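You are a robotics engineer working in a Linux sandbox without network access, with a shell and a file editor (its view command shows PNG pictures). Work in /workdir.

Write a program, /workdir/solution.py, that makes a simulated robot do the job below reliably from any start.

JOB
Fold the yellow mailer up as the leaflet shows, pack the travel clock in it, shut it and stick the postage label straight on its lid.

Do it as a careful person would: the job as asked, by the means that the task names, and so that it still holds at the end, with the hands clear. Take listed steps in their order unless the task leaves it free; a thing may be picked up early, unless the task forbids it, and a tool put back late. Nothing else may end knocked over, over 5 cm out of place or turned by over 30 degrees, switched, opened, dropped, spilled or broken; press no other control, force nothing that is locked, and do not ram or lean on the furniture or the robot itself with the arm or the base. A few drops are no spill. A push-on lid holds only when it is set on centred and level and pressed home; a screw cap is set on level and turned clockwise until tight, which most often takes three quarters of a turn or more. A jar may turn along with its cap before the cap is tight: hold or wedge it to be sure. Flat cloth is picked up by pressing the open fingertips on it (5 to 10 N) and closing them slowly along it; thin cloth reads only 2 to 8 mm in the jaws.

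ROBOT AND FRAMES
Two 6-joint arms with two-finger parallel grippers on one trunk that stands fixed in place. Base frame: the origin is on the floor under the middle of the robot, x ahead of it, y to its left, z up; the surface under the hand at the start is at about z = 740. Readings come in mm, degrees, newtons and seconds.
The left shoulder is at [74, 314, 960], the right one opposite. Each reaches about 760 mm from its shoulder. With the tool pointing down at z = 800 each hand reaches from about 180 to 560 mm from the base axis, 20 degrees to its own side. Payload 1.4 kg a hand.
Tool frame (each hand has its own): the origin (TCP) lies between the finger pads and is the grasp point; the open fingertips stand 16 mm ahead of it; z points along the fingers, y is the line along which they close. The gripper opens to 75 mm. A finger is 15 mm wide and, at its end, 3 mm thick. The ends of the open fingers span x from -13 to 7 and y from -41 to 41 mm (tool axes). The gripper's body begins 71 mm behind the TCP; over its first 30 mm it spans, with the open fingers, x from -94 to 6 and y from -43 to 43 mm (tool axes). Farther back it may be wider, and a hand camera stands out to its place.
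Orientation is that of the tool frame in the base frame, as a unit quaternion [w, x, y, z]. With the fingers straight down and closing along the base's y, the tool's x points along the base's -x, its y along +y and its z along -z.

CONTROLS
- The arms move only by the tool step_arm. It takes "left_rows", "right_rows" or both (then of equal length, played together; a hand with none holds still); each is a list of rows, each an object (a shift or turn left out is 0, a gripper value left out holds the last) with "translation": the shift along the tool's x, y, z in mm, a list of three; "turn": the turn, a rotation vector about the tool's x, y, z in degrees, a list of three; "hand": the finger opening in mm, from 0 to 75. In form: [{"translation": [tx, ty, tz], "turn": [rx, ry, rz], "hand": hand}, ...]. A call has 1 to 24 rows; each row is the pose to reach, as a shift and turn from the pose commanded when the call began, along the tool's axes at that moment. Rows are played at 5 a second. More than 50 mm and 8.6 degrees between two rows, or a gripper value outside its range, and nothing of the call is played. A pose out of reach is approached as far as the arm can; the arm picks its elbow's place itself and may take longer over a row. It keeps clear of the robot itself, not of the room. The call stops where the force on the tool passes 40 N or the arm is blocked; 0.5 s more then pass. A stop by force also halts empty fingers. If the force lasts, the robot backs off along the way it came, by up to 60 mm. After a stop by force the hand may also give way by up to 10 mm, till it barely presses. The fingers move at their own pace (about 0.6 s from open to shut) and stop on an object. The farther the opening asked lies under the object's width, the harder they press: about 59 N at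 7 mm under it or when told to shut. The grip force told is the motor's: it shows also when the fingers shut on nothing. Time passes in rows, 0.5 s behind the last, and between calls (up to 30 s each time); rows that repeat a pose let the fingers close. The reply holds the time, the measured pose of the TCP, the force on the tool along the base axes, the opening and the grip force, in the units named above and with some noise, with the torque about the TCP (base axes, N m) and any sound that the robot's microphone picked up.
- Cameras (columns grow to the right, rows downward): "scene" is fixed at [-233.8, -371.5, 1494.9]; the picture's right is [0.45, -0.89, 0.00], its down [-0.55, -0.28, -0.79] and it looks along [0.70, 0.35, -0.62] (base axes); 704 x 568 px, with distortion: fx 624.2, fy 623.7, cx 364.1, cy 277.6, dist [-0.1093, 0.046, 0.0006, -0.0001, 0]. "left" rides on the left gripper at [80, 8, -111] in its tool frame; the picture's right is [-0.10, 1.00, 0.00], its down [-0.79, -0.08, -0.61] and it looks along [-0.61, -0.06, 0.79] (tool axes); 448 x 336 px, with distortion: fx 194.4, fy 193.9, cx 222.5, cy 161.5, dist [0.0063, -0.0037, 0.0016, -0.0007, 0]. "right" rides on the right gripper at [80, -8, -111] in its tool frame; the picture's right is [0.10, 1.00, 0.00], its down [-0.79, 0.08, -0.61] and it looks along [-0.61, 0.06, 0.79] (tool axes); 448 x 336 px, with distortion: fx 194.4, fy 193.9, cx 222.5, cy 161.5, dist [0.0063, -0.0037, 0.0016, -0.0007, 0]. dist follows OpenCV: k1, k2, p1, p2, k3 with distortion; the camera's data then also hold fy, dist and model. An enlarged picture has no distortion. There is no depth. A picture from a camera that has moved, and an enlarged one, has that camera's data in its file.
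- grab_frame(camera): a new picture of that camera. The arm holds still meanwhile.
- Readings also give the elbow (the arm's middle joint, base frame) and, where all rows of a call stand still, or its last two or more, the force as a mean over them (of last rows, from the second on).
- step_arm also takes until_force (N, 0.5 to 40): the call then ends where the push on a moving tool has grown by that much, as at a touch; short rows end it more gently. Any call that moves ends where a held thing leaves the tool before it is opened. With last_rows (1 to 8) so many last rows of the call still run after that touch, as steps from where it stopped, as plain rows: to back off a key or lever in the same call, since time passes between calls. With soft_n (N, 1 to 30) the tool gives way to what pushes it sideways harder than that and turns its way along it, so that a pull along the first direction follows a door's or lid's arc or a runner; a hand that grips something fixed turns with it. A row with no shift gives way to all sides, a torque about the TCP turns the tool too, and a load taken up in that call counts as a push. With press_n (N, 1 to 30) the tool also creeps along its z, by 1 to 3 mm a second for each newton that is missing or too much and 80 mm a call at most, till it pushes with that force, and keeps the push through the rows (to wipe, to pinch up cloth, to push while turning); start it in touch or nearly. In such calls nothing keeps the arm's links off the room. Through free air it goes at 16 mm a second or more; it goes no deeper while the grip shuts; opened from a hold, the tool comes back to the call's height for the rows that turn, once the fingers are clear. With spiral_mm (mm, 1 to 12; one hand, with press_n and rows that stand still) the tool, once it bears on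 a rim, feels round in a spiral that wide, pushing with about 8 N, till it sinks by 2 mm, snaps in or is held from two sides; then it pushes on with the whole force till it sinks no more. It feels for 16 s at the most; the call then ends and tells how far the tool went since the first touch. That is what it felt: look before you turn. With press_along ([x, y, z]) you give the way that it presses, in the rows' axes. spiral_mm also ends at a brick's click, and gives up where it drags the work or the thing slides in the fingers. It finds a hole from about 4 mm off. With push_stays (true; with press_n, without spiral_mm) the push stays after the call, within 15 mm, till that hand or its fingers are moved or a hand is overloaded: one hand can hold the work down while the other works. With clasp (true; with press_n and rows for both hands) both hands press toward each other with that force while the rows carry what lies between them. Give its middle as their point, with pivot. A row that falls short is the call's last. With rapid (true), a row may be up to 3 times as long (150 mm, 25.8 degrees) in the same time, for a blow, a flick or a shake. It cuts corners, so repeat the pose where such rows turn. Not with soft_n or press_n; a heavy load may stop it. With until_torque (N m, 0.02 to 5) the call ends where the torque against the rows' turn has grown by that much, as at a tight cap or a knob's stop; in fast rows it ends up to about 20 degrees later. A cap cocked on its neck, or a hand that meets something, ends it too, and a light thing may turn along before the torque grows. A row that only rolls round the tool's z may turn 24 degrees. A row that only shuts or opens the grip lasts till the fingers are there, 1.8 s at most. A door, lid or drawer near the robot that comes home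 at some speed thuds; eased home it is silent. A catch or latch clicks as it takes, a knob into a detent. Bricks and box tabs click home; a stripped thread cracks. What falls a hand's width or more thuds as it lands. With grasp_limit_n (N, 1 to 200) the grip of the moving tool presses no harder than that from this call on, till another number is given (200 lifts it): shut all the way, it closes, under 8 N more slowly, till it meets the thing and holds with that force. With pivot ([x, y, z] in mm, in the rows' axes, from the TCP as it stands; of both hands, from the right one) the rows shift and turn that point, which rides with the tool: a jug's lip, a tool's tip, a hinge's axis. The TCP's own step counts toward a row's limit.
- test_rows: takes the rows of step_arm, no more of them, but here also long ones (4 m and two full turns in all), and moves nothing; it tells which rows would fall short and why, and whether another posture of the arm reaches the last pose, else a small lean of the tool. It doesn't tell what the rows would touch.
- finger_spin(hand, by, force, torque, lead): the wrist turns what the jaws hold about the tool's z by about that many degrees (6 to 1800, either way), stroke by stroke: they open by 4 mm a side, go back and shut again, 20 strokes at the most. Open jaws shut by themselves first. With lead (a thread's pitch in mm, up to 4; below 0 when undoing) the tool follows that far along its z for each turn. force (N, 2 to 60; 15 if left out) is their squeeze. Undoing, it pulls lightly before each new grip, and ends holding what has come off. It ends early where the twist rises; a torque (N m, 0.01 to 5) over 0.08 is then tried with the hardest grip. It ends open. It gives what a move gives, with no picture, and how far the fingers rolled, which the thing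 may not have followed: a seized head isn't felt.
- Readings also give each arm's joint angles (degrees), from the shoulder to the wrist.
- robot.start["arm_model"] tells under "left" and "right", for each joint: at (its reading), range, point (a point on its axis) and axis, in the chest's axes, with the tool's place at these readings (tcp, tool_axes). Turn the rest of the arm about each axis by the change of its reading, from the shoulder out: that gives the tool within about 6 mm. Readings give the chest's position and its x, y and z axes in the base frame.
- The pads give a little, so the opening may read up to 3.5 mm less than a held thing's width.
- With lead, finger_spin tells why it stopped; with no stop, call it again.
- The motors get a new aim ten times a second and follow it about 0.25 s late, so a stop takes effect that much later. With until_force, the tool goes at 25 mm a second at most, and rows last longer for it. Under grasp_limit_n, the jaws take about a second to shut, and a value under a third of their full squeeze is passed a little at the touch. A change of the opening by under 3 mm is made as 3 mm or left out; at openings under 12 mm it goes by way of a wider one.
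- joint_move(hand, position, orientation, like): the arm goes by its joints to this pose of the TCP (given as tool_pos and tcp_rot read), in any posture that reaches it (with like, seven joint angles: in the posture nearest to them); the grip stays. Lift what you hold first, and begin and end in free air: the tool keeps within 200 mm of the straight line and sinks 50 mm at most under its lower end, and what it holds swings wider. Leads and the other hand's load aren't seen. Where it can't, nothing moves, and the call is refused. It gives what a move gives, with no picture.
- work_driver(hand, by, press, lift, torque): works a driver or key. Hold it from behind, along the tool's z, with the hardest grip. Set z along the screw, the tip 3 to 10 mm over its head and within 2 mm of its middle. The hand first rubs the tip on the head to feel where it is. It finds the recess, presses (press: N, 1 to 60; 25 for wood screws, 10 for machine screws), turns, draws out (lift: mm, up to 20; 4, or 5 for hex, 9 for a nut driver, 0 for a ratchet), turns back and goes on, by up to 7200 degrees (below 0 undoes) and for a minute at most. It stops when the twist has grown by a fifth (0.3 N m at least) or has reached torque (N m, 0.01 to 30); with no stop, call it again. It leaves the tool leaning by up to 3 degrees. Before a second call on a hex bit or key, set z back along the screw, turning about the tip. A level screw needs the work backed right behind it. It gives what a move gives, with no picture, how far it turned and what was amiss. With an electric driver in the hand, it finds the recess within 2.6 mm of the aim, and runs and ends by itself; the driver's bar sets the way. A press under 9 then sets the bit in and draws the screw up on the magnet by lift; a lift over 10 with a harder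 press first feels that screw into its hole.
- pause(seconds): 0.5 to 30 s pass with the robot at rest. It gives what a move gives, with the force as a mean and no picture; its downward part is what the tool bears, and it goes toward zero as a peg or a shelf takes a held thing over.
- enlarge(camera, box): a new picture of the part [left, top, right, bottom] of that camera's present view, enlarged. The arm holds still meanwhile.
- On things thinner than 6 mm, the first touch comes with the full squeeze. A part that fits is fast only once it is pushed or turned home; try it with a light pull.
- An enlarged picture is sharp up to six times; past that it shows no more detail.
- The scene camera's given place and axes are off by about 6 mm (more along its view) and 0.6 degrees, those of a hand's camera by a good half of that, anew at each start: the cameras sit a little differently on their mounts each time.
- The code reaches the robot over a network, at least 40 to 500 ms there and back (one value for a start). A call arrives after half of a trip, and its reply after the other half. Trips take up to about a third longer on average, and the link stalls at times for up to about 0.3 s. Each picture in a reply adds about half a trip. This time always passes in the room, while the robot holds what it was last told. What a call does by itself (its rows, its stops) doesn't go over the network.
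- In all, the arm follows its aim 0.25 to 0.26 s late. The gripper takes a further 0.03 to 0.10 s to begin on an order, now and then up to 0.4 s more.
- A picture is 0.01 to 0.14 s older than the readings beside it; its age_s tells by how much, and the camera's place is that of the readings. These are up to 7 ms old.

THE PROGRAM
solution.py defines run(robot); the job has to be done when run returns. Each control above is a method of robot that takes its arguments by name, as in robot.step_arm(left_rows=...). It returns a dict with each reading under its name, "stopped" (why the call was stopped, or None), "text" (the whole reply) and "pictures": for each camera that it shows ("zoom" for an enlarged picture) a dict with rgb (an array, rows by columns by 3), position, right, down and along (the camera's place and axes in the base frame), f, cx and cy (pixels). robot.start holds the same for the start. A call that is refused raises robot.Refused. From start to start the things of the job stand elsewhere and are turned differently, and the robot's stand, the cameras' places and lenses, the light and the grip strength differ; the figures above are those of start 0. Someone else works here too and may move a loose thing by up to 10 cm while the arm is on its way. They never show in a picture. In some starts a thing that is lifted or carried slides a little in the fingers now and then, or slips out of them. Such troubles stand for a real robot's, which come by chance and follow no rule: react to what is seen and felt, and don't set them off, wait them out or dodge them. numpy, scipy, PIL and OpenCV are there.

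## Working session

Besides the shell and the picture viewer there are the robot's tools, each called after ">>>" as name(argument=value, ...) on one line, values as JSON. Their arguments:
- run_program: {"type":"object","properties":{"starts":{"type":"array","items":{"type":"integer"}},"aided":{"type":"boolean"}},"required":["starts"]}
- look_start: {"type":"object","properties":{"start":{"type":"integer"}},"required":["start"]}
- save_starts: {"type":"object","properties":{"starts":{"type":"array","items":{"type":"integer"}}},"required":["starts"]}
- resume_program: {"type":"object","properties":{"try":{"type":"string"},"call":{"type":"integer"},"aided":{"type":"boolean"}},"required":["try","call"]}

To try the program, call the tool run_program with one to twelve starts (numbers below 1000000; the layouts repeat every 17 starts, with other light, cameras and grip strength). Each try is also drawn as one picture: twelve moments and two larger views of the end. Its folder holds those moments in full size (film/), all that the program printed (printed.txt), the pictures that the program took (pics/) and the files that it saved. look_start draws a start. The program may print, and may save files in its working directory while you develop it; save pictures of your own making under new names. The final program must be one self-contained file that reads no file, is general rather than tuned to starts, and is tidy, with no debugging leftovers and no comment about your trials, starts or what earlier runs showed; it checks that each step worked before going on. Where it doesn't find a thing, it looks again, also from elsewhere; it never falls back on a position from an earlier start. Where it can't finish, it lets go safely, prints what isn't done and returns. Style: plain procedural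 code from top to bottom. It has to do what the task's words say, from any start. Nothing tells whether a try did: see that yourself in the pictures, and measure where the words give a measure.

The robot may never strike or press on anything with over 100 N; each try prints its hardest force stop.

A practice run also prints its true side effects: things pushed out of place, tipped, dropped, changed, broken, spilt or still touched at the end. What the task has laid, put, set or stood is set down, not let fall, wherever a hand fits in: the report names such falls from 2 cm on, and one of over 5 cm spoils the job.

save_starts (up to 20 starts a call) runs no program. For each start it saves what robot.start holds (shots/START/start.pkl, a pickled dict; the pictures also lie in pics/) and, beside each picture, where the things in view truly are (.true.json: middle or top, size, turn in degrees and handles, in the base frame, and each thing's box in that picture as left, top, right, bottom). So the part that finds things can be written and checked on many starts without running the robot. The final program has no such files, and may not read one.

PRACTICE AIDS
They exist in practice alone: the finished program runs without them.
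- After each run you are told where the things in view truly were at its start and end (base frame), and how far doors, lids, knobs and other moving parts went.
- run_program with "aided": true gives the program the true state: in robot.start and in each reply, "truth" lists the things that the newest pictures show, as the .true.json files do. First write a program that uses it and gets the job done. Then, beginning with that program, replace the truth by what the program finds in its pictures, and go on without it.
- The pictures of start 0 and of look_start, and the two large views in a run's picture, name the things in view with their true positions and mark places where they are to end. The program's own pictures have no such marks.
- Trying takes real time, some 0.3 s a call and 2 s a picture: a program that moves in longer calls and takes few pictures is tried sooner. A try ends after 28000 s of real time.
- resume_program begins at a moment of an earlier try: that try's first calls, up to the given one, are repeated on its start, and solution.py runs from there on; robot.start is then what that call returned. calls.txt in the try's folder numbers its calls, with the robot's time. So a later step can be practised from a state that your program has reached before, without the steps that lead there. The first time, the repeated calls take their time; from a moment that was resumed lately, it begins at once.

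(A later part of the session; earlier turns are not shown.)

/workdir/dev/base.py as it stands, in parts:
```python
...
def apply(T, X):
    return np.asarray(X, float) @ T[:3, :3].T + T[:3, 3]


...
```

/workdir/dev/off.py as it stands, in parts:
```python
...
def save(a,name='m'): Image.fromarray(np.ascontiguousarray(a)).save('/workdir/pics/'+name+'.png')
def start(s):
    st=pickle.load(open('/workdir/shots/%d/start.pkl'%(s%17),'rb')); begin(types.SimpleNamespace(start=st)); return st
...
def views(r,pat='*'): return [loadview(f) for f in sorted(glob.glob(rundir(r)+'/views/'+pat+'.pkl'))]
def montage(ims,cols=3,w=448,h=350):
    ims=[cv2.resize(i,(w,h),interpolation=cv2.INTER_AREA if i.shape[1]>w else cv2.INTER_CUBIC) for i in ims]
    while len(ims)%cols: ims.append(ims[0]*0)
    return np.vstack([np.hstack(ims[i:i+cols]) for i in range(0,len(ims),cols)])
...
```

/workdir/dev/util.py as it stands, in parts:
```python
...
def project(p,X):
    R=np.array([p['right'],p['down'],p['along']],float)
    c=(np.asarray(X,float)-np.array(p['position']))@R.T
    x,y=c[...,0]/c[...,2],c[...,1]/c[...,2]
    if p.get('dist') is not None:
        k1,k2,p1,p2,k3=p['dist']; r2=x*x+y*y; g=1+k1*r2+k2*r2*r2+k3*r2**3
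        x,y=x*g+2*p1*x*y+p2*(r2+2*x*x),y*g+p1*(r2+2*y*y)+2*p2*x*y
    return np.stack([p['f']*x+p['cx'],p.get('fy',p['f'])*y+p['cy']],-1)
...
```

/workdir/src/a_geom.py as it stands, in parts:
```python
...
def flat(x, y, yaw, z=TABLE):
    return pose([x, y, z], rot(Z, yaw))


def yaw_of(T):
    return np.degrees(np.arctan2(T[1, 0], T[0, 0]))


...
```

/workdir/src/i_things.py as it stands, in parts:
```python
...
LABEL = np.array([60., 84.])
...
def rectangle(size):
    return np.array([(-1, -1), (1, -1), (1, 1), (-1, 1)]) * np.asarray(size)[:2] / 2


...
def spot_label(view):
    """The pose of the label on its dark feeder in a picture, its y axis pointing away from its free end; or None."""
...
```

>>> run_program(starts=[209,210,214,307,310,314,318,320], aided=true)

```text
start 209: the program ran to its end; ended at 1200 s after 540 calls; force stops 0; side effects: none; picture: runs/103_start209/film.png
truly, at the start (base frame, mm): yellow mailer middle [317.0, 93.0, 741.0], turned -110.0 degrees; travel clock middle [331.0, 342.0, 752.0], turned 95.0 degrees; yellow mailer inside top [321.0, 91.0, 743.0], turned -110.0 degrees; postage label middle [385.0, -232.0, 815.0], turned -67.0 degrees; yellow mailer left inner wall middle [373.0, 249.0, 741.0], turned to 0.0 degrees (shut 90.0, open 0.0); yellow mailer left wall top middle [364.0, 224.0, 741.0], turned to -0.0 degrees (shut 90.0, open 0.0); yellow mailer left outer wall middle [355.0, 199.0, 741.0], turned to -0.0 degrees (shut 90.0, open 0.0); yellow mailer left front ear middle [283.0, 218.0, 741.0], turned to -0.0 degrees (shut 90.0, open 0.0); yellow mailer right wall top middle [270.0, -39.0, 741.0], turned to 0.0 degrees (shut 90.0, open 0.0); yellow mailer right outer wall middle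 [280.0, -13.0, 741.0], turned to -0.0 degrees (shut 90.0, open 0.0); yellow mailer right inner wall middle [262.0, -64.0, 741.0], turned to 0.0 degrees (shut 90.0, open 0.0); yellow mailer left back ear middle [423.0, 169.0, 741.0], turned to 0.0 degrees (shut 90.0, open 0.0); yellow mailer right front ear middle [212.0, 17.0, 741.0], turned to -0.0 degrees (shut 90.0, open 0.0); yellow mailer right back ear middle [351.0, -33.0, 741.0], turned to 0.0 degrees (shut 90.0, open 0.0); yellow mailer front wall middle [246.0, 118.0, 741.0], turned to 0.0 degrees (shut 90.0, open 0.0); yellow mailer back wall middle [389.0, 67.0, 741.0], turned to -0.0 degrees (shut 90.0, open 0.0)
truly, at the end (base frame, mm): yellow mailer middle [377.0, 66.0, 741.0], turned -92.0 degrees; yellow mailer inside top [381.0, 66.0, 743.0], turned -92.0 degrees; postage label middle [379.0, 43.0, 789.0], turned -92.0 degrees; label feeder middle [423.0, -216.0, 777.0], turned -67.0 degrees; yellow mailer left wall top middle [380.0, 151.0, 789.0], turned to 91.6 degrees (shut 90.0, open 0.0); yellow mailer left outer wall middle [380.0, 154.0, 766.0], turned to 89.4 degrees (shut 90.0, open 0.0); yellow mailer left lid wing middle [380.0, 143.0, 770.0], turned to 88.6 degrees (shut 90.0, open 0.0); yellow mailer left inner wall middle [380.0, 147.0, 766.0], turned to 87.5 degrees (shut 90.0, open 0.0); yellow mailer right wall top middle [374.0, -19.0, 789.0], turned to 91.9 degrees (shut 90.0, open 0.0); yellow mailer right outer wall middle [374.0, -23.0, 766.0], turned to 89.4 degrees (shut 90.0, open 0.0); yellow mailer right lid wing middle [375.0, -12.0, 770.0], turned to 88.6 degrees (shut 90.0, open 0.0); yellow mailer right inner wall middle [375.0, -16.0, 766.0], turned to 87.2 degrees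 (shut 90.0, open 0.0); yellow mailer right back ear middle [403.0, -20.0, 764.0], turned to 89.4 degrees (shut 90.0, open 0.0); yellow mailer lid middle [378.0, 66.0, 787.0], turned to 91.4 degrees (shut 90.0, open 0.0); yellow mailer front wall middle [326.0, 68.0, 765.0], turned to 89.3 degrees (shut 90.0, open 0.0); yellow mailer tuck flap middle [329.0, 67.0, 764.0], turned to 88.0 degrees (shut 90.0, open 0.0)
truly, parts that move: yellow mailer left inner wall turns from 90 (shut) to 0 (open) degrees: 0 at the start, 0 to 121.7 on the way, 87.5 at the end; yellow mailer left wall top turns from 90 (shut) to 0 (open) degrees: -0 at the start, -0.1 to 93.1 on the way, 91.6 at the end; yellow mailer left outer wall turns from 90 (shut) to 0 (open) degrees: -0 at the start, -0 to 92.9 on the way, 89.4 at the end; yellow mailer left front ear turns from 90 (shut) to 0 (open) degrees: -0 at the start, -1.9 to 144.1 on the way, 89.4 at the end; yellow mailer right wall top turns from 90 (shut) to 0 (open) degrees: 0 at the start, 0 to 98.7 on the way, 91.9 at the end; yellow mailer right outer wall turns from 90 (shut) to 0 (open) degrees: -0 at the start, -0 to 90.6 on the way, 89.4 at the end; yellow mailer right inner wall turns from 90 (shut) to 0 (open) degrees: 0 at the start, 0 to 108.6 on the way, 87.2 at the end; yellow mailer left back ear turns from 90 (shut) to 0 (open) degrees: 0 at the start, -7.1 to 139.1 on the way, 89.4 at the end
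The mailer is folded, packed, shut and labelled.

start 210: the program ran to its end; ended at 1178 s after 510 calls; force stops 0; side effects: none; picture: runs/103_start210/film.png
truly, at the start (base frame, mm): yellow mailer middle [282.0, 45.0, 741.0], turned -92.0 degrees; travel clock middle [341.0, 452.0, 752.0], turned 136.0 degrees; yellow mailer inside top [286.0, 45.0, 743.0], turned -92.0 degrees; postage label middle [366.0, -165.0, 815.0], turned -124.0 degrees; yellow mailer right outer wall middle [278.0, -67.0, 741.0], turned to -0.0 degrees (shut 90.0, open 0.0); yellow mailer right wall top middle [277.0, -94.0, 741.0], turned to 0.0 degrees (shut 90.0, open 0.0); yellow mailer right front ear middle [204.0, -59.0, 741.0], turned to -0.0 degrees (shut 90.0, open 0.0); yellow mailer right back ear middle [352.0, -64.0, 741.0], turned to 0.0 degrees (shut 90.0, open 0.0); yellow mailer left inner wall middle [289.0, 212.0, 741.0], turned to 0.0 degrees (shut 90.0, open 0.0); yellow mailer right inner wall middle [276.0, -121.0, 741.0], turned to 0.0 degrees (shut 90.0, open 0.0); yellow mailer front wall middle [207.0, 48.0, 741.0], turned to 0.0 degrees (shut 90.0, open 0.0); yellow mailer back wall middle [358.0, 42.0, 741.0], turned to -0.0 degrees (shut 90.0, open 0.0); yellow mailer left wall top middle [288.0, 185.0, 741.0], turned to -0.0 degrees (shut 90.0, open 0.0); yellow mailer left outer wall middle [287.0, 158.0, 741.0], turned to -0.0 degrees (shut 90.0, open 0.0); yellow mailer left back ear middle [360.0, 149.0, 741.0], turned to 0.0 degrees (shut 90.0, open 0.0); yellow mailer right lid wing middle [429.0, -54.0, 741.0], turned to 0.0 degrees (shut 90.0, open 0.0)
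truly, at the end (base frame, mm): yellow mailer middle [370.0, 83.0, 741.0], turned -86.0 degrees; yellow mailer inside top [374.0, 83.0, 743.0], turned -86.0 degrees; postage label middle [373.0, 61.0, 789.0], turned -87.0 degrees; label feeder middle [400.0, -188.0, 777.0], turned -124.0 degrees; yellow mailer left wall top middle [365.0, 168.0, 790.0], turned to 87.4 degrees (shut 90.0, open 0.0); yellow mailer left outer wall middle [365.0, 171.0, 766.0], turned to 89.4 degrees (shut 90.0, open 0.0); yellow mailer left lid wing middle [366.0, 160.0, 770.0], turned to 88.6 degrees (shut 90.0, open 0.0); yellow mailer left inner wall middle [365.0, 164.0, 767.0], turned to 91.7 degrees (shut 90.0, open 0.0); letter box door of flat 8 middle [192.0, -496.0, 1007.0], turned to 0.0 degrees (shut 0.0, open 88.0); letter box lock of flat 7 middle [362.0, -510.0, 990.0], turned to 0.0 degrees (shut 0.0, open 90.0); yellow mailer right wall top middle [375.0, -2.0, 789.0], turned to 94.8 degrees (shut 90.0, open 0.0); letter flap of flat 8 middle [192.0, -496.0, 1040.0], turned to -0.0 degrees (shut 0.0, open 80.0); yellow mailer lid middle [371.0, 83.0, 787.0], turned to 91.5 degrees (shut 90.0, open 0.0); yellow mailer right outer wall middle [376.0, -6.0, 766.0], turned to 89.4 degrees (shut 90.0, open 0.0); yellow mailer right lid wing middle [375.0, 6.0, 770.0], turned to 88.6 degrees (shut 90.0, open 0.0); yellow mailer right inner wall middle [375.0, 2.0, 766.0], turned to 84.3 degrees (shut 90.0, open 0.0)
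truly, parts that move: yellow mailer right outer wall turns from 90 (shut) to 0 (open) degrees: -0 at the start, -0 to 90.6 on the way, 89.4 at the end; yellow mailer right wall top turns from 90 (shut) to 0 (open) degrees: 0 at the start, 0 to 98.8 on the way, 94.8 at the end; yellow mailer right front ear turns from 90 (shut) to 0 (open) degrees: -0 at the start, -1.4 to 141.8 on the way, 89.4 at the end; yellow mailer right back ear turns from 90 (shut) to 0 (open) degrees: 0 at the start, -6.3 to 136.1 on the way, 89.4 at the end; yellow mailer left inner wall turns from 90 (shut) to 0 (open) degrees: 0 at the start, 0 to 120.9 on the way, 91.7 at the end; yellow mailer right inner wall turns from 90 (shut) to 0 (open) degrees: 0 at the start, 0 to 107.8 on the way, 84.3 at the end; yellow mailer front wall turns from 90 (shut) to 0 (open) degrees: 0 at the start, 0 to 134.8 on the way, 89.4 at the end; yellow mailer back wall turns from 90 (shut) to 0 (open) degrees: -0 at the start, -0 to 91.6 on the way, 91.2 at the end
The mailer is folded, packed, shut and labelled.

start 214: the program ran to its end; ended at 1553 s after 637 calls; force stops 0; side effects: none; picture: runs/103_start214/film.png
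truly, at the start (base frame, mm): yellow mailer middle [270.0, 215.0, 741.0], turned -96.0 degrees; travel clock middle [319.0, 456.0, 752.0], turned 26.0 degrees; yellow mailer inside top [274.0, 215.0, 743.0], turned -96.0 degrees; postage label middle [411.0, -120.0, 815.0], turned -87.0 degrees; yellow mailer left inner wall middle [288.0, 381.0, 741.0], turned to 0.0 degrees (shut 90.0, open 0.0); yellow mailer left wall top middle [285.0, 354.0, 741.0], turned to -0.0 degrees (shut 90.0, open 0.0); yellow mailer left outer wall middle [282.0, 327.0, 741.0], turned to -0.0 degrees (shut 90.0, open 0.0); yellow mailer right inner wall middle [252.0, 50.0, 741.0], turned to 0.0 degrees (shut 90.0, open 0.0); yellow mailer right wall top middle [255.0, 76.0, 741.0], turned to 0.0 degrees (shut 90.0, open 0.0); yellow mailer left front ear middle [208.0, 329.0, 741.0], turned to -0.0 degrees (shut 90.0, open 0.0); yellow mailer left back ear middle [355.0, 314.0, 741.0], turned to 0.0 degrees (shut 90.0, open 0.0); yellow mailer right outer wall middle [258.0, 103.0, 741.0], turned to -0.0 degrees (shut 90.0, open 0.0); yellow mailer right back ear middle [332.0, 101.0, 741.0], turned to 0.0 degrees (shut 90.0, open 0.0); yellow mailer right front ear middle [185.0, 117.0, 741.0], turned to -0.0 degrees (shut 90.0, open 0.0); yellow mailer front wall middle [195.0, 223.0, 741.0], turned to 0.0 degrees (shut 90.0, open 0.0); yellow mailer right lid wing middle [410.0, 106.0, 741.0], turned to 0.0 degrees (shut 90.0, open 0.0)
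truly, at the end (base frame, mm): yellow mailer middle [388.0, 82.0, 741.0], turned -88.0 degrees; yellow mailer inside top [392.0, 82.0, 743.0], turned -88.0 degrees; postage label middle [391.0, 61.0, 790.0], turned -89.0 degrees; letter box door of flat 8 middle [192.0, -446.0, 1007.0], turned to 0.0 degrees (shut 0.0, open 88.0); yellow mailer left wall top middle [386.0, 167.0, 789.0], turned to 90.8 degrees (shut 90.0, open 0.0); letter flap of flat 8 middle [192.0, -446.0, 1040.0], turned to -0.0 degrees (shut 0.0, open 80.0); yellow mailer left outer wall middle [386.0, 171.0, 766.0], turned to 89.4 degrees (shut 90.0, open 0.0); yellow mailer left lid wing middle [386.0, 159.0, 770.0], turned to 88.6 degrees (shut 90.0, open 0.0); letter box door of flat 7 middle [462.0, -446.0, 1007.0], turned to 0.0 degrees (shut 0.0, open 88.0); yellow mailer left inner wall middle [386.0, 163.0, 766.0], turned to 88.3 degrees (shut 90.0, open 0.0); label feeder middle [452.0, -119.0, 777.0], turned -87.0 degrees; letter flap of flat 7 middle [462.0, -446.0, 1040.0], turned to -0.0 degrees (shut 0.0, open 80.0); letter box door of flat 6 middle [192.0, -446.0, 1132.0], turned to 0.0 degrees (shut 0.0, open 88.0); yellow mailer right wall top middle [391.0, -3.0, 789.0], turned to 92.4 degrees (shut 90.0, open 0.0); letter box door of flat 5 middle [462.0, -446.0, 1132.0], turned to 0.0 degrees (shut 0.0, open 88.0); yellow mailer lid middle [389.0, 82.0, 787.0], turned to 91.5 degrees (shut 90.0, open 0.0)
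truly, parts that move: yellow mailer left inner wall turns from 90 (shut) to 0 (open) degrees: 0 at the start, 0 to 125.7 on the way, 88.3 at the end; yellow mailer left wall top turns from 90 (shut) to 0 (open) degrees: -0 at the start, -0.1 to 92.1 on the way, 90.8 at the end; yellow mailer left outer wall turns from 90 (shut) to 0 (open) degrees: -0 at the start, -0 to 94.9 on the way, 89.4 at the end; yellow mailer right inner wall turns from 90 (shut) to 0 (open) degrees: 0 at the start, -0.1 to 109 on the way, 86.7 at the end; yellow mailer right wall top turns from 90 (shut) to 0 (open) degrees: 0 at the start, -0.1 to 98.8 on the way, 92.4 at the end; yellow mailer left front ear turns from 90 (shut) to 0 (open) degrees: -0 at the start, -1.2 to 146.7 on the way, 89.4 at the end; yellow mailer left back ear turns from 90 (shut) to 0 (open) degrees: 0 at the start, -6.8 to 134 on the way, 89.4 at the end; yellow mailer right outer wall turns from 90 (shut) to 0 (open) degrees: -0 at the start, -0 to 90.5 on the way, 89.4 at the end
The mailer is folded, packed, shut and labelled.

start 307: the program ran to its end; ended at 1235 s after 508 calls; force stops 0; side effects: none; picture: runs/103_start307/film.png
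truly, at the start (base frame, mm): yellow mailer middle [463.0, -58.0, 741.0], turned -99.0 degrees; travel clock middle [441.0, 301.0, 752.0], turned 20.0 degrees; yellow mailer inside top [467.0, -59.0, 743.0], turned -99.0 degrees; postage label middle [548.0, -281.0, 815.0], turned -116.0 degrees; letter box lock of flat 8 middle [242.0, -610.0, 990.0], turned to 0.0 degrees (shut 0.0, open 90.0); letter box door of flat 8 middle [342.0, -596.0, 1007.0], turned to 0.0 degrees (shut 0.0, open 88.0); letter flap of flat 8 middle [342.0, -596.0, 1040.0], turned to -0.0 degrees (shut 0.0, open 80.0); letter box lock of flat 6 middle [242.0, -610.0, 1115.0], turned to 0.0 degrees (shut 0.0, open 90.0); letter box door of flat 6 middle [342.0, -596.0, 1132.0], turned to 0.0 degrees (shut 0.0, open 88.0); letter flap of flat 6 middle [342.0, -596.0, 1165.0], turned to -0.0 degrees (shut 0.0, open 80.0); yellow mailer left front ear middle [407.0, 60.0, 741.0], turned to -0.0 degrees (shut 90.0, open 0.0); yellow mailer left wall top middle [485.0, 80.0, 741.0], turned to -0.0 degrees (shut 90.0, open 0.0); yellow mailer left inner wall middle [490.0, 106.0, 741.0], turned to 0.0 degrees (shut 90.0, open 0.0); yellow mailer left outer wall middle [481.0, 53.0, 741.0], turned to -0.0 degrees (shut 90.0, open 0.0); yellow mailer front wall middle [388.0, -46.0, 741.0], turned to 0.0 degrees (shut 90.0, open 0.0); letter box lock of flat 7 middle [512.0, -610.0, 990.0], turned to 0.0 degrees (shut 0.0, open 90.0)
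truly, at the end (base frame, mm): yellow mailer middle [391.0, 44.0, 741.0], turned -87.0 degrees; yellow mailer inside top [395.0, 44.0, 743.0], turned -87.0 degrees; postage label middle [394.0, 22.0, 789.0], turned -87.0 degrees; yellow mailer right wall top middle [394.0, -41.0, 789.0], turned to 94.8 degrees (shut 90.0, open 0.0); yellow mailer left wall top middle [387.0, 129.0, 789.0], turned to 93.6 degrees (shut 90.0, open 0.0); yellow mailer right outer wall middle [394.0, -45.0, 766.0], turned to 89.4 degrees (shut 90.0, open 0.0); yellow mailer right lid wing middle [394.0, -33.0, 770.0], turned to 88.6 degrees (shut 90.0, open 0.0); yellow mailer right inner wall middle [394.0, -37.0, 766.0], turned to 84.3 degrees (shut 90.0, open 0.0); yellow mailer left outer wall middle [387.0, 132.0, 766.0], turned to 89.4 degrees (shut 90.0, open 0.0); yellow mailer right back ear middle [423.0, -40.0, 764.0], turned to 89.4 degrees (shut 90.0, open 0.0); yellow mailer left lid wing middle [387.0, 121.0, 770.0], turned to 88.6 degrees (shut 90.0, open 0.0); yellow mailer left inner wall middle [387.0, 125.0, 766.0], turned to 85.6 degrees (shut 90.0, open 0.0); yellow mailer lid middle [391.0, 44.0, 787.0], turned to 91.5 degrees (shut 90.0, open 0.0); yellow mailer front wall middle [339.0, 42.0, 765.0], turned to 89.4 degrees (shut 90.0, open 0.0); yellow mailer tuck flap middle [342.0, 42.0, 764.0], turned to 87.9 degrees (shut 90.0, open 0.0); label feeder middle [585.0, -299.0, 777.0], turned -116.0 degrees
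truly, parts that move: letter box lock of flat 8 turns from 0 (shut) to 90 (open) degrees: 0 at the start, 0 to 0 on the way, 0 at the end; letter box door of flat 8 turns from 0 (shut) to 88 (open) degrees: 0 at the start, 0 to 0 on the way, 0 at the end; letter flap of flat 8 turns from 0 (shut) to 80 (open) degrees: -0 at the start, -0 to -0 on the way, -0 at the end; letter box lock of flat 6 turns from 0 (shut) to 90 (open) degrees: 0 at the start, 0 to 0 on the way, 0 at the end; letter box door of flat 6 turns from 0 (shut) to 88 (open) degrees: 0 at the start, 0 to 0 on the way, 0 at the end; letter flap of flat 6 turns from 0 (shut) to 80 (open) degrees: -0 at the start, -0 to -0 on the way, -0 at the end; yellow mailer left front ear turns from 90 (shut) to 0 (open) degrees: -0 at the start, -1.4 to 144 on the way, 89.4 at the end; yellow mailer left wall top turns from 90 (shut) to 0 (open) degrees: -0 at the start, -0.1 to 95.1 on the way, 93.6 at the end
The mailer is folded, packed, shut and labelled.

start 310: the program ran to its end; ended at 93 s after 54 calls; force stops 0; side effects: none; picture: runs/103_start310/film.png
truly, at the start (base frame, mm): yellow mailer middle [437.0, 10.0, 741.0], turned -120.0 degrees; travel clock middle [442.0, 261.0, 752.0], turned 127.0 degrees; yellow mailer inside top [440.0, 8.0, 743.0], turned -120.0 degrees; postage label middle [559.0, -329.0, 815.0], turned -101.0 degrees; letter box door of flat 8 middle [342.0, -646.0, 1007.0], turned to 0.0 degrees (shut 0.0, open 88.0); letter flap of flat 8 middle [342.0, -646.0, 1040.0], turned to -0.0 degrees (shut 0.0, open 80.0); letter box door of flat 6 middle [342.0, -646.0, 1132.0], turned to 0.0 degrees (shut 0.0, open 88.0); letter box lock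 of flat 7 middle [512.0, -660.0, 990.0], turned to 0.0 degrees (shut 0.0, open 90.0); yellow mailer front wall middle [372.0, 48.0, 741.0], turned to 0.0 degrees (shut 90.0, open 0.0); yellow mailer left front ear middle [426.0, 140.0, 741.0], turned to -0.0 degrees (shut 90.0, open 0.0); yellow mailer right front ear middle [319.0, -46.0, 741.0], turned to -0.0 degrees (shut 90.0, open 0.0); letter box lock of flat 5 middle [512.0, -660.0, 1115.0], turned to 0.0 degrees (shut 0.0, open 90.0); yellow mailer left outer wall middle [493.0, 108.0, 741.0], turned to -0.0 degrees (shut 90.0, open 0.0); yellow mailer left wall top middle [506.0, 132.0, 741.0], turned to -0.0 degrees (shut 90.0, open 0.0); yellow mailer right outer wall middle [381.0, -87.0, 741.0], turned to -0.0 degrees (shut 90.0, open 0.0); yellow mailer left inner wall middle [519.0, 155.0, 741.0], turned to 0.0 degrees (shut 90.0, open 0.0)
truly, at the end (base frame, mm): yellow mailer middle [437.0, 10.0, 741.0], turned -120.0 degrees; travel clock middle [442.0, 261.0, 752.0], turned 127.0 degrees; yellow mailer inside top [440.0, 8.0, 743.0], turned -120.0 degrees; postage label middle [559.0, -329.0, 815.0], turned -101.0 degrees; yellow mailer right inner wall middle [354.0, -134.0, 741.0], turned to 0.0 degrees (shut 90.0, open 0.0); yellow mailer right wall top middle [367.0, -111.0, 741.0], turned to 0.0 degrees (shut 90.0, open 0.0); yellow mailer right outer wall middle [381.0, -87.0, 741.0], turned to -0.0 degrees (shut 90.0, open 0.0); yellow mailer right front ear middle [319.0, -46.0, 741.0], turned to -0.0 degrees (shut 90.0, open 0.0); yellow mailer right back ear middle [448.0, -119.0, 741.0], turned to 0.0 degrees (shut 90.0, open 0.0); yellow mailer left front ear middle [426.0, 140.0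, 741.0], turned to -0.0 degrees (shut 90.0, open 0.0); yellow mailer right lid wing middle [521.0, -146.0, 741.0], turned to 0.0 degrees (shut 90.0, open 0.0); yellow mailer front wall middle [372.0, 48.0, 741.0], turned to 0.0 degrees (shut 90.0, open 0.0); yellow mailer left inner wall middle [519.0, 155.0, 741.0], turned to 0.0 degrees (shut 90.0, open 0.0); yellow mailer left wall top middle [506.0, 132.0, 741.0], turned to -0.0 degrees (shut 90.0, open 0.0); yellow mailer back wall middle [502.0, -27.0, 741.0], turned to -0.0 degrees (shut 90.0, open 0.0); yellow mailer left outer wall middle [493.0, 108.0, 741.0], turned to -0.0 degrees (shut 90.0, open 0.0)
truly, parts that move: letter box door of flat 8 turns from 0 (shut) to 88 (open) degrees: 0 at the start, 0 to 0 on the way, 0 at the end; letter flap of flat 8 turns from 0 (shut) to 80 (open) degrees: -0 at the start, -0 to -0 on the way, -0 at the end; letter box door of flat 6 turns from 0 (shut) to 88 (open) degrees: 0 at the start, 0 to 0 on the way, 0 at the end; letter box lock of flat 7 turns from 0 (shut) to 90 (open) degrees: 0 at the start, 0 to 0 on the way, 0 at the end; yellow mailer front wall turns from 90 (shut) to 0 (open) degrees: 0 at the start, 0 to 0 on the way, 0 at the end; yellow mailer left front ear turns from 90 (shut) to 0 (open) degrees: -0 at the start, -0 to -0 on the way, -0 at the end; yellow mailer right front ear turns from 90 (shut) to 0 (open) degrees: -0 at the start, -0 to -0 on the way, -0 at the end; letter box lock of flat 5 turns from 0 (shut) to 90 (open) degrees: 0 at the start, 0 to 0 on the way, 0 at the end
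Stopped: the label was not found. Not done: laying out the blank, raising the front and back walls, closing the side walls, packing the clock, shutting the lid, sticking on the label.

start 314: the program ran to its end; ended at 1072 s after 499 calls; force stops 0; side effects: none; picture: runs/103_start314/film.png
truly, at the start (base frame, mm): yellow mailer middle [394.0, 2.0, 741.0], turned -104.0 degrees; travel clock middle [454.0, 381.0, 752.0], turned -168.0 degrees; yellow mailer inside top [398.0, 1.0, 743.0], turned -104.0 degrees; postage label middle [493.0, -245.0, 815.0], turned -107.0 degrees; yellow mailer right front ear middle [296.0, -84.0, 741.0], turned to -0.0 degrees (shut 90.0, open 0.0); yellow mailer right wall top middle [360.0, -134.0, 741.0], turned to 0.0 degrees (shut 90.0, open 0.0); yellow mailer right outer wall middle [367.0, -107.0, 741.0], turned to -0.0 degrees (shut 90.0, open 0.0); yellow mailer right inner wall middle [353.0, -159.0, 741.0], turned to 0.0 degrees (shut 90.0, open 0.0); yellow mailer left front ear middle [348.0, 124.0, 741.0], turned to -0.0 degrees (shut 90.0, open 0.0); yellow mailer left inner wall middle [435.0, 163.0, 741.0], turned to 0.0 degrees (shut 90.0, open 0.0); yellow mailer left wall top middle [428.0, 138.0, 741.0], turned to -0.0 degrees (shut 90.0, open 0.0); yellow mailer left outer wall middle [422.0, 111.0, 741.0], turned to -0.0 degrees (shut 90.0, open 0.0); yellow mailer right back ear middle [440.0, -120.0, 741.0], turned to 0.0 degrees (shut 90.0, open 0.0); yellow mailer front wall middle [321.0, 20.0, 741.0], turned to 0.0 degrees (shut 90.0, open 0.0); yellow mailer left back ear middle [492.0, 88.0, 741.0], turned to 0.0 degrees (shut 90.0, open 0.0); yellow mailer back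 wall middle [467.0, -17.0, 741.0], turned to -0.0 degrees (shut 90.0, open 0.0)
truly, at the end (base frame, mm): yellow mailer middle [400.0, 74.0, 741.0], turned -89.0 degrees; yellow mailer inside top [404.0, 74.0, 743.0], turned -89.0 degrees; postage label middle [403.0, 55.0, 789.0], turned -89.0 degrees; yellow mailer left wall top middle [399.0, 159.0, 790.0], turned to 89.2 degrees (shut 90.0, open 0.0); letter box door of flat 8 middle [292.0, -496.0, 1007.0], turned to 0.0 degrees (shut 0.0, open 88.0); letter flap of flat 8 middle [292.0, -496.0, 1040.0], turned to -0.0 degrees (shut 0.0, open 80.0); yellow mailer left outer wall middle [399.0, 162.0, 766.0], turned to 89.4 degrees (shut 90.0, open 0.0); yellow mailer left lid wing middle [400.0, 151.0, 770.0], turned to 88.6 degrees (shut 90.0, open 0.0); yellow mailer left inner wall middle [399.0, 155.0, 766.0], turned to 89.9 degrees (shut 90.0, open 0.0); yellow mailer right wall top middle [402.0, -11.0, 789.0], turned to 94.9 degrees (shut 90.0, open 0.0); letter box door of flat 6 middle [292.0, -496.0, 1132.0], turned to 0.0 degrees (shut 0.0, open 88.0); letter box lock of flat 8 middle [192.0, -510.0, 990.0], turned to 0.0 degrees (shut 0.0, open 90.0); label feeder middle [532.0, -257.0, 777.0], turned -107.0 degrees; yellow mailer right outer wall middle [402.0, -15.0, 766.0], turned to 89.4 degrees (shut 90.0, open 0.0); yellow mailer right lid wing middle [402.0, -3.0, 770.0], turned to 88.6 degrees (shut 90.0, open 0.0); yellow mailer right inner wall middle [402.0, -7.0, 766.0], turned to 84.3 degrees (shut 90.0, open 0.0)
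truly, parts that move: yellow mailer right front ear turns from 90 (shut) to 0 (open) degrees: -0 at the start, -1.5 to 139.4 on the way, 89.4 at the end; yellow mailer right wall top turns from 90 (shut) to 0 (open) degrees: 0 at the start, 0 to 94.9 on the way, 94.9 at the end; yellow mailer right outer wall turns from 90 (shut) to 0 (open) degrees: -0 at the start, -0 to 90.6 on the way, 89.4 at the end; yellow mailer right inner wall turns from 90 (shut) to 0 (open) degrees: 0 at the start, 0 to 108.6 on the way, 84.3 at the end; yellow mailer left front ear turns from 90 (shut) to 0 (open) degrees: -0 at the start, -1.5 to 139.2 on the way, 89.4 at the end; yellow mailer left inner wall turns from 90 (shut) to 0 (open) degrees: 0 at the start, 0 to 119.9 on the way, 89.9 at the end; yellow mailer left wall top turns from 90 (shut) to 0 (open) degrees: -0 at the start, -0.1 to 90.7 on the way, 89.2 at the end; yellow mailer left outer wall turns from 90 (shut) to 0 (open) degrees: -0 at the start, -0 to 92.6 on the way, 89.4 at the end
The mailer is folded, packed, shut and labelled.

start 318: the program ran to its end; ended at 1081 s after 510 calls; force stops 0; side effects: none; picture: runs/103_start318/film.png
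truly, at the start (base frame, mm): yellow mailer middle [368.0, -20.0, 741.0], turned -113.0 degrees; travel clock middle [423.0, 353.0, 752.0], turned 50.0 degrees; yellow mailer inside top [371.0, -22.0, 743.0], turned -113.0 degrees; postage label middle [492.0, -296.0, 815.0], turned -70.0 degrees; yellow mailer left front ear middle [341.0, 107.0, 741.0], turned to -0.0 degrees (shut 90.0, open 0.0); yellow mailer right wall top middle [313.0, -149.0, 741.0], turned to 0.0 degrees (shut 90.0, open 0.0); yellow mailer right outer wall middle [324.0, -124.0, 741.0], turned to -0.0 degrees (shut 90.0, open 0.0); yellow mailer right inner wall middle [303.0, -173.0, 741.0], turned to 0.0 degrees (shut 90.0, open 0.0); yellow mailer right front ear middle [258.0, -90.0, 741.0], turned to -0.0 degrees (shut 90.0, open 0.0); yellow mailer right back ear middle [394.0, -148.0, 741.0], turned to 0.0 degrees (shut 90.0, open 0.0); yellow mailer left outer wall middle [412.0, 84.0, 741.0], turned to -0.0 degrees (shut 90.0, open 0.0); yellow mailer left wall top middle [422.0, 109.0, 741.0], turned to -0.0 degrees (shut 90.0, open 0.0); yellow mailer front wall middle [299.0, 9.0, 741.0], turned to 0.0 degrees (shut 90.0, open 0.0); yellow mailer left inner wall middle [433.0, 133.0, 741.0], turned to 0.0 degrees (shut 90.0, open 0.0); yellow mailer back wall middle [438.0, -50.0, 741.0], turned to -0.0 degrees (shut 90.0, open 0.0); yellow mailer right lid wing middle [470.0, -165.0, 741.0], turned to 0.0 degrees (shut 90.0, open 0.0)
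truly, at the end (base frame, mm): yellow mailer middle [390.0, 53.0, 741.0], turned -88.0 degrees; yellow mailer inside top [394.0, 53.0, 743.0], turned -88.0 degrees; postage label middle [394.0, 30.0, 789.0], turned -89.0 degrees; yellow mailer left wall top middle [387.0, 138.0, 790.0], turned to 90.5 degrees (shut 90.0, open 0.0); yellow mailer right wall top middle [393.0, -32.0, 789.0], turned to 94.4 degrees (shut 90.0, open 0.0); yellow mailer left outer wall middle [387.0, 141.0, 766.0], turned to 89.4 degrees (shut 90.0, open 0.0); yellow mailer left lid wing middle [388.0, 130.0, 770.0], turned to 88.6 degrees (shut 90.0, open 0.0); yellow mailer left inner wall middle [387.0, 134.0, 766.0], turned to 88.6 degrees (shut 90.0, open 0.0); yellow mailer right outer wall middle [394.0, -36.0, 766.0], turned to 89.4 degrees (shut 90.0, open 0.0); yellow mailer right lid wing middle [393.0, -25.0, 770.0], turned to 88.6 degrees (shut 90.0, open 0.0); yellow mailer right inner wall middle [393.0, -29.0, 766.0], turned to 84.7 degrees (shut 90.0, open 0.0); yellow mailer right back ear middle [422.0, -31.0, 764.0], turned to 89.4 degrees (shut 90.0, open 0.0); label feeder middle [530.0, -282.0, 777.0], turned -70.0 degrees; yellow mailer lid middle [391.0, 53.0, 787.0], turned to 91.5 degrees (shut 90.0, open 0.0); yellow mailer front wall middle [339.0, 51.0, 765.0], turned to 89.4 degrees (shut 90.0, open 0.0); yellow mailer tuck flap middle [342.0, 51.0, 764.0], turned to 88.0 degrees (shut 90.0, open 0.0)
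truly, parts that move: yellow mailer left front ear turns from 90 (shut) to 0 (open) degrees: -0 at the start, -2 to 143.9 on the way, 89.4 at the end; yellow mailer right wall top turns from 90 (shut) to 0 (open) degrees: 0 at the start, 0 to 94.4 on the way, 94.4 at the end; yellow mailer right outer wall turns from 90 (shut) to 0 (open) degrees: -0 at the start, -0 to 90.5 on the way, 89.4 at the end; yellow mailer right inner wall turns from 90 (shut) to 0 (open) degrees: 0 at the start, 0 to 107.3 on the way, 84.7 at the end; yellow mailer right front ear turns from 90 (shut) to 0 (open) degrees: -0 at the start, -2 to 139.7 on the way, 89.4 at the end; yellow mailer right back ear turns from 90 (shut) to 0 (open) degrees: 0 at the start, -6.8 to 135.3 on the way, 89.4 at the end; yellow mailer left outer wall turns from 90 (shut) to 0 (open) degrees: -0 at the start, -0 to 92.9 on the way, 89.4 at the end; yellow mailer left wall top turns from 90 (shut) to 0 (open) degrees: -0 at the start, -0.1 to 92 on the way, 90.5 at the end
The mailer is folded, packed, shut and labelled.

start 320: the program ran to its end; ended at 1124 s after 519 calls; force stops 0; side effects: none; picture: runs/103_start320/film.png
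truly, at the start (base frame, mm): yellow mailer middle [427.0, 30.0, 741.0], turned -95.0 degrees; travel clock middle [407.0, 409.0, 752.0], turned -33.0 degrees; yellow mailer inside top [430.0, 30.0, 743.0], turned -95.0 degrees; postage label middle [517.0, -199.0, 815.0], turned -66.0 degrees; yellow mailer right front ear middle [343.0, -70.0, 741.0], turned to -0.0 degrees (shut 90.0, open 0.0); yellow mailer right inner wall middle [412.0, -135.0, 741.0], turned to 0.0 degrees (shut 90.0, open 0.0); yellow mailer right wall top middle [414.0, -109.0, 741.0], turned to 0.0 degrees (shut 90.0, open 0.0); yellow mailer right outer wall middle [416.0, -82.0, 741.0], turned to -0.0 degrees (shut 90.0, open 0.0); yellow mailer left front ear middle [362.0, 144.0, 741.0], turned to -0.0 degrees (shut 90.0, open 0.0); yellow mailer front wall middle [352.0, 37.0, 741.0], turned to 0.0 degrees (shut 90.0, open 0.0); yellow mailer right back ear middle [491.0, -83.0, 741.0], turned to 0.0 degrees (shut 90.0, open 0.0); yellow mailer left outer wall middle [437.0, 143.0, 741.0], turned to -0.0 degrees (shut 90.0, open 0.0); yellow mailer left wall top middle [439.0, 170.0, 741.0], turned to -0.0 degrees (shut 90.0, open 0.0); yellow mailer left inner wall middle [441.0, 196.0, 741.0], turned to 0.0 degrees (shut 90.0, open 0.0); label feeder middle [554.0, -183.0, 777.0], turned -66.0 degrees; yellow mailer back wall middle [502.0, 24.0, 741.0], turned to -0.0 degrees (shut 90.0, open 0.0)
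truly, at the end (base frame, mm): yellow mailer middle [387.0, 67.0, 741.0], turned -88.0 degrees; yellow mailer inside top [391.0, 68.0, 743.0], turned -88.0 degrees; postage label middle [387.0, 47.0, 789.0], turned -89.0 degrees; yellow mailer left wall top middle [384.0, 153.0, 789.0], turned to 93.5 degrees (shut 90.0, open 0.0); letter box door of flat 8 middle [292.0, -496.0, 1007.0], turned to 0.0 degrees (shut 0.0, open 88.0); yellow mailer left outer wall middle [384.0, 156.0, 766.0], turned to 89.4 degrees (shut 90.0, open 0.0); letter flap of flat 8 middle [292.0, -496.0, 1040.0], turned to -0.0 degrees (shut 0.0, open 80.0); yellow mailer left lid wing middle [385.0, 145.0, 770.0], turned to 88.6 degrees (shut 90.0, open 0.0); yellow mailer left inner wall middle [385.0, 149.0, 766.0], turned to 85.6 degrees (shut 90.0, open 0.0); yellow mailer right wall top middle [389.0, -18.0, 789.0], turned to 94.8 degrees (shut 90.0, open 0.0); yellow mailer right outer wall middle [390.0, -21.0, 766.0], turned to 89.4 degrees (shut 90.0, open 0.0); letter box door of flat 6 middle [292.0, -496.0, 1132.0], turned to 0.0 degrees (shut 0.0, open 88.0); yellow mailer right lid wing middle [389.0, -10.0, 770.0], turned to 88.6 degrees (shut 90.0, open 0.0); yellow mailer right inner wall middle [389.0, -14.0, 766.0], turned to 84.3 degrees (shut 90.0, open 0.0); letter box lock of flat 8 middle [192.0, -510.0, 990.0], turned to 0.0 degrees (shut 0.0, open 90.0); yellow mailer right back ear middle [418.0, -17.0, 764.0], turned to 89.4 degrees (shut 90.0, open 0.0)
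truly, parts that move: yellow mailer right front ear turns from 90 (shut) to 0 (open) degrees: -0 at the start, -1.4 to 143.1 on the way, 89.4 at the end; yellow mailer right inner wall turns from 90 (shut) to 0 (open) degrees: 0 at the start, 0 to 109.1 on the way, 84.3 at the end; yellow mailer right wall top turns from 90 (shut) to 0 (open) degrees: 0 at the start, 0 to 96.4 on the way, 94.8 at the end; yellow mailer right outer wall turns from 90 (shut) to 0 (open) degrees: -0 at the start, -0 to 90.6 on the way, 89.4 at the end; yellow mailer left front ear turns from 90 (shut) to 0 (open) degrees: -0 at the start, -1.4 to 148 on the way, 89.4 at the end; yellow mailer front wall turns from 90 (shut) to 0 (open) degrees: 0 at the start, 0 to 134.9 on the way, 89.3 at the end; yellow mailer right back ear turns from 90 (shut) to 0 (open) degrees: 0 at the start, -6.7 to 134.6 on the way, 89.4 at the end; yellow mailer left outer wall turns from 90 (shut) to 0 (open) degrees: -0 at the start, -0 to 93.3 on the way, 89.4 at the end
The mailer is folded, packed, shut and labelled.
```

```bash
cd /workdir; ./st 103; cat > /tmp/a.py <<'E'
exec(open('/workdir/dev/off.py').read())
start(4)
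vs=[v for v in views('103_310') if v['n']>30 and v['name']=='right']
ims=[]
for v in vs:
    L=spot_label(v); t=v['truth'].get('postage label')
    print(v['n'],None if L is None else (L[:3,3],yaw_of(L)), t and t['centre'])
    im=v['rgb'].copy()
    q=project(v,apply(flat(559,-329,-101,815),np.c_[rectangle(LABEL),np.zeros(4)]))
    for p in q: cv2.circle(im,tuple(np.int32(p)),1,(255,0,0),-1)
    ims.append(im[::-1,::-1])
save(montage(ims,3,448,336))
E
python3 /tmp/a.py
```

```text
start209 {'take_clock': 2, 'slide_box': 3, 'fold_ears left': 2} ['112/80>112', '123/123>123']
start210 {'slide_box': 3} ['178/194>178', '170/186>170']
start214 {'slide_box': 5, 'roll_side_wall left': 2, 'pinch_side_wall left': 2, 'seat_tab left': 4} ['202/186>193', '222/198>193']
     #24 t36 R(118 131 96) f(1 -1 1)  |  !rshort=-5 right hand out of reach, approached as far as the arm can: row 8 (row 8: joint 4 at its end (1 is at the shoulder); short by 5.0 mm and 1.0 degrees)
     #136 t254 L(-88 152 10) f(0 0 0) R(2 -50 76) f(1 0 1)  |   stops so far: 1 stopped in row 5 (right hand): the arm was blocked; the commanded pose is now the measured one
     #146 t275 L(-131 -71 228) f(0 0 0) R(289 161 220) f(0 0 -1)  |   stops so far: 2 stopped in row 12 (right hand): the arm was blocked; the commanded pose is now the measured one
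     #149 t280 L(-112 27 125) f(-1 -1 2) R(154 75 169) f(0 0 2)  |   stops so far: 3 stopped in row 7 (right hand): the arm was blocked; the commanded pose is now the measured one
     #479 t1160 L(-5 -5 10) f(0 0 2) R(219 -20 154) f(-1 1 -3)  M 379 87 741 y-89 t0 |  !lclock=0 the left forearm leant on something, up to 14 N stops so far: 4 stopped in row 2 (left hand): the arm was blocked (hand on something outside); the commanded pose is no
start307 {'slide_box': 2} ['16/51>50', '17/36>36']
start310 {} []
start314 {'slide_box': 2} ['53/145>53', '63/136>63']
start318 {'slide_box': 2, 'take_clock': 2, 'pack_clock': 2} ['40/99>50', '45/93>50']
start320 {'slide_box': 4} ['131/150>131', '136/149>136']
32 (array([ 573.07, -326.18,  816.81]), np.float64(-100.82856159221187)) [559.0, -329.0, 815.0]
34 None [559.0, -329.0, 815.0]
36 None [559.0, -329.0, 815.0]
38 None [559.0, -329.0, 815.0]
40 None [559.0, -329.0, 815.0]
42 None [559.0, -329.0, 815.0]
44 None [559.0, -329.0, 815.0]
46 None [559.0, -329.0, 815.0]
```

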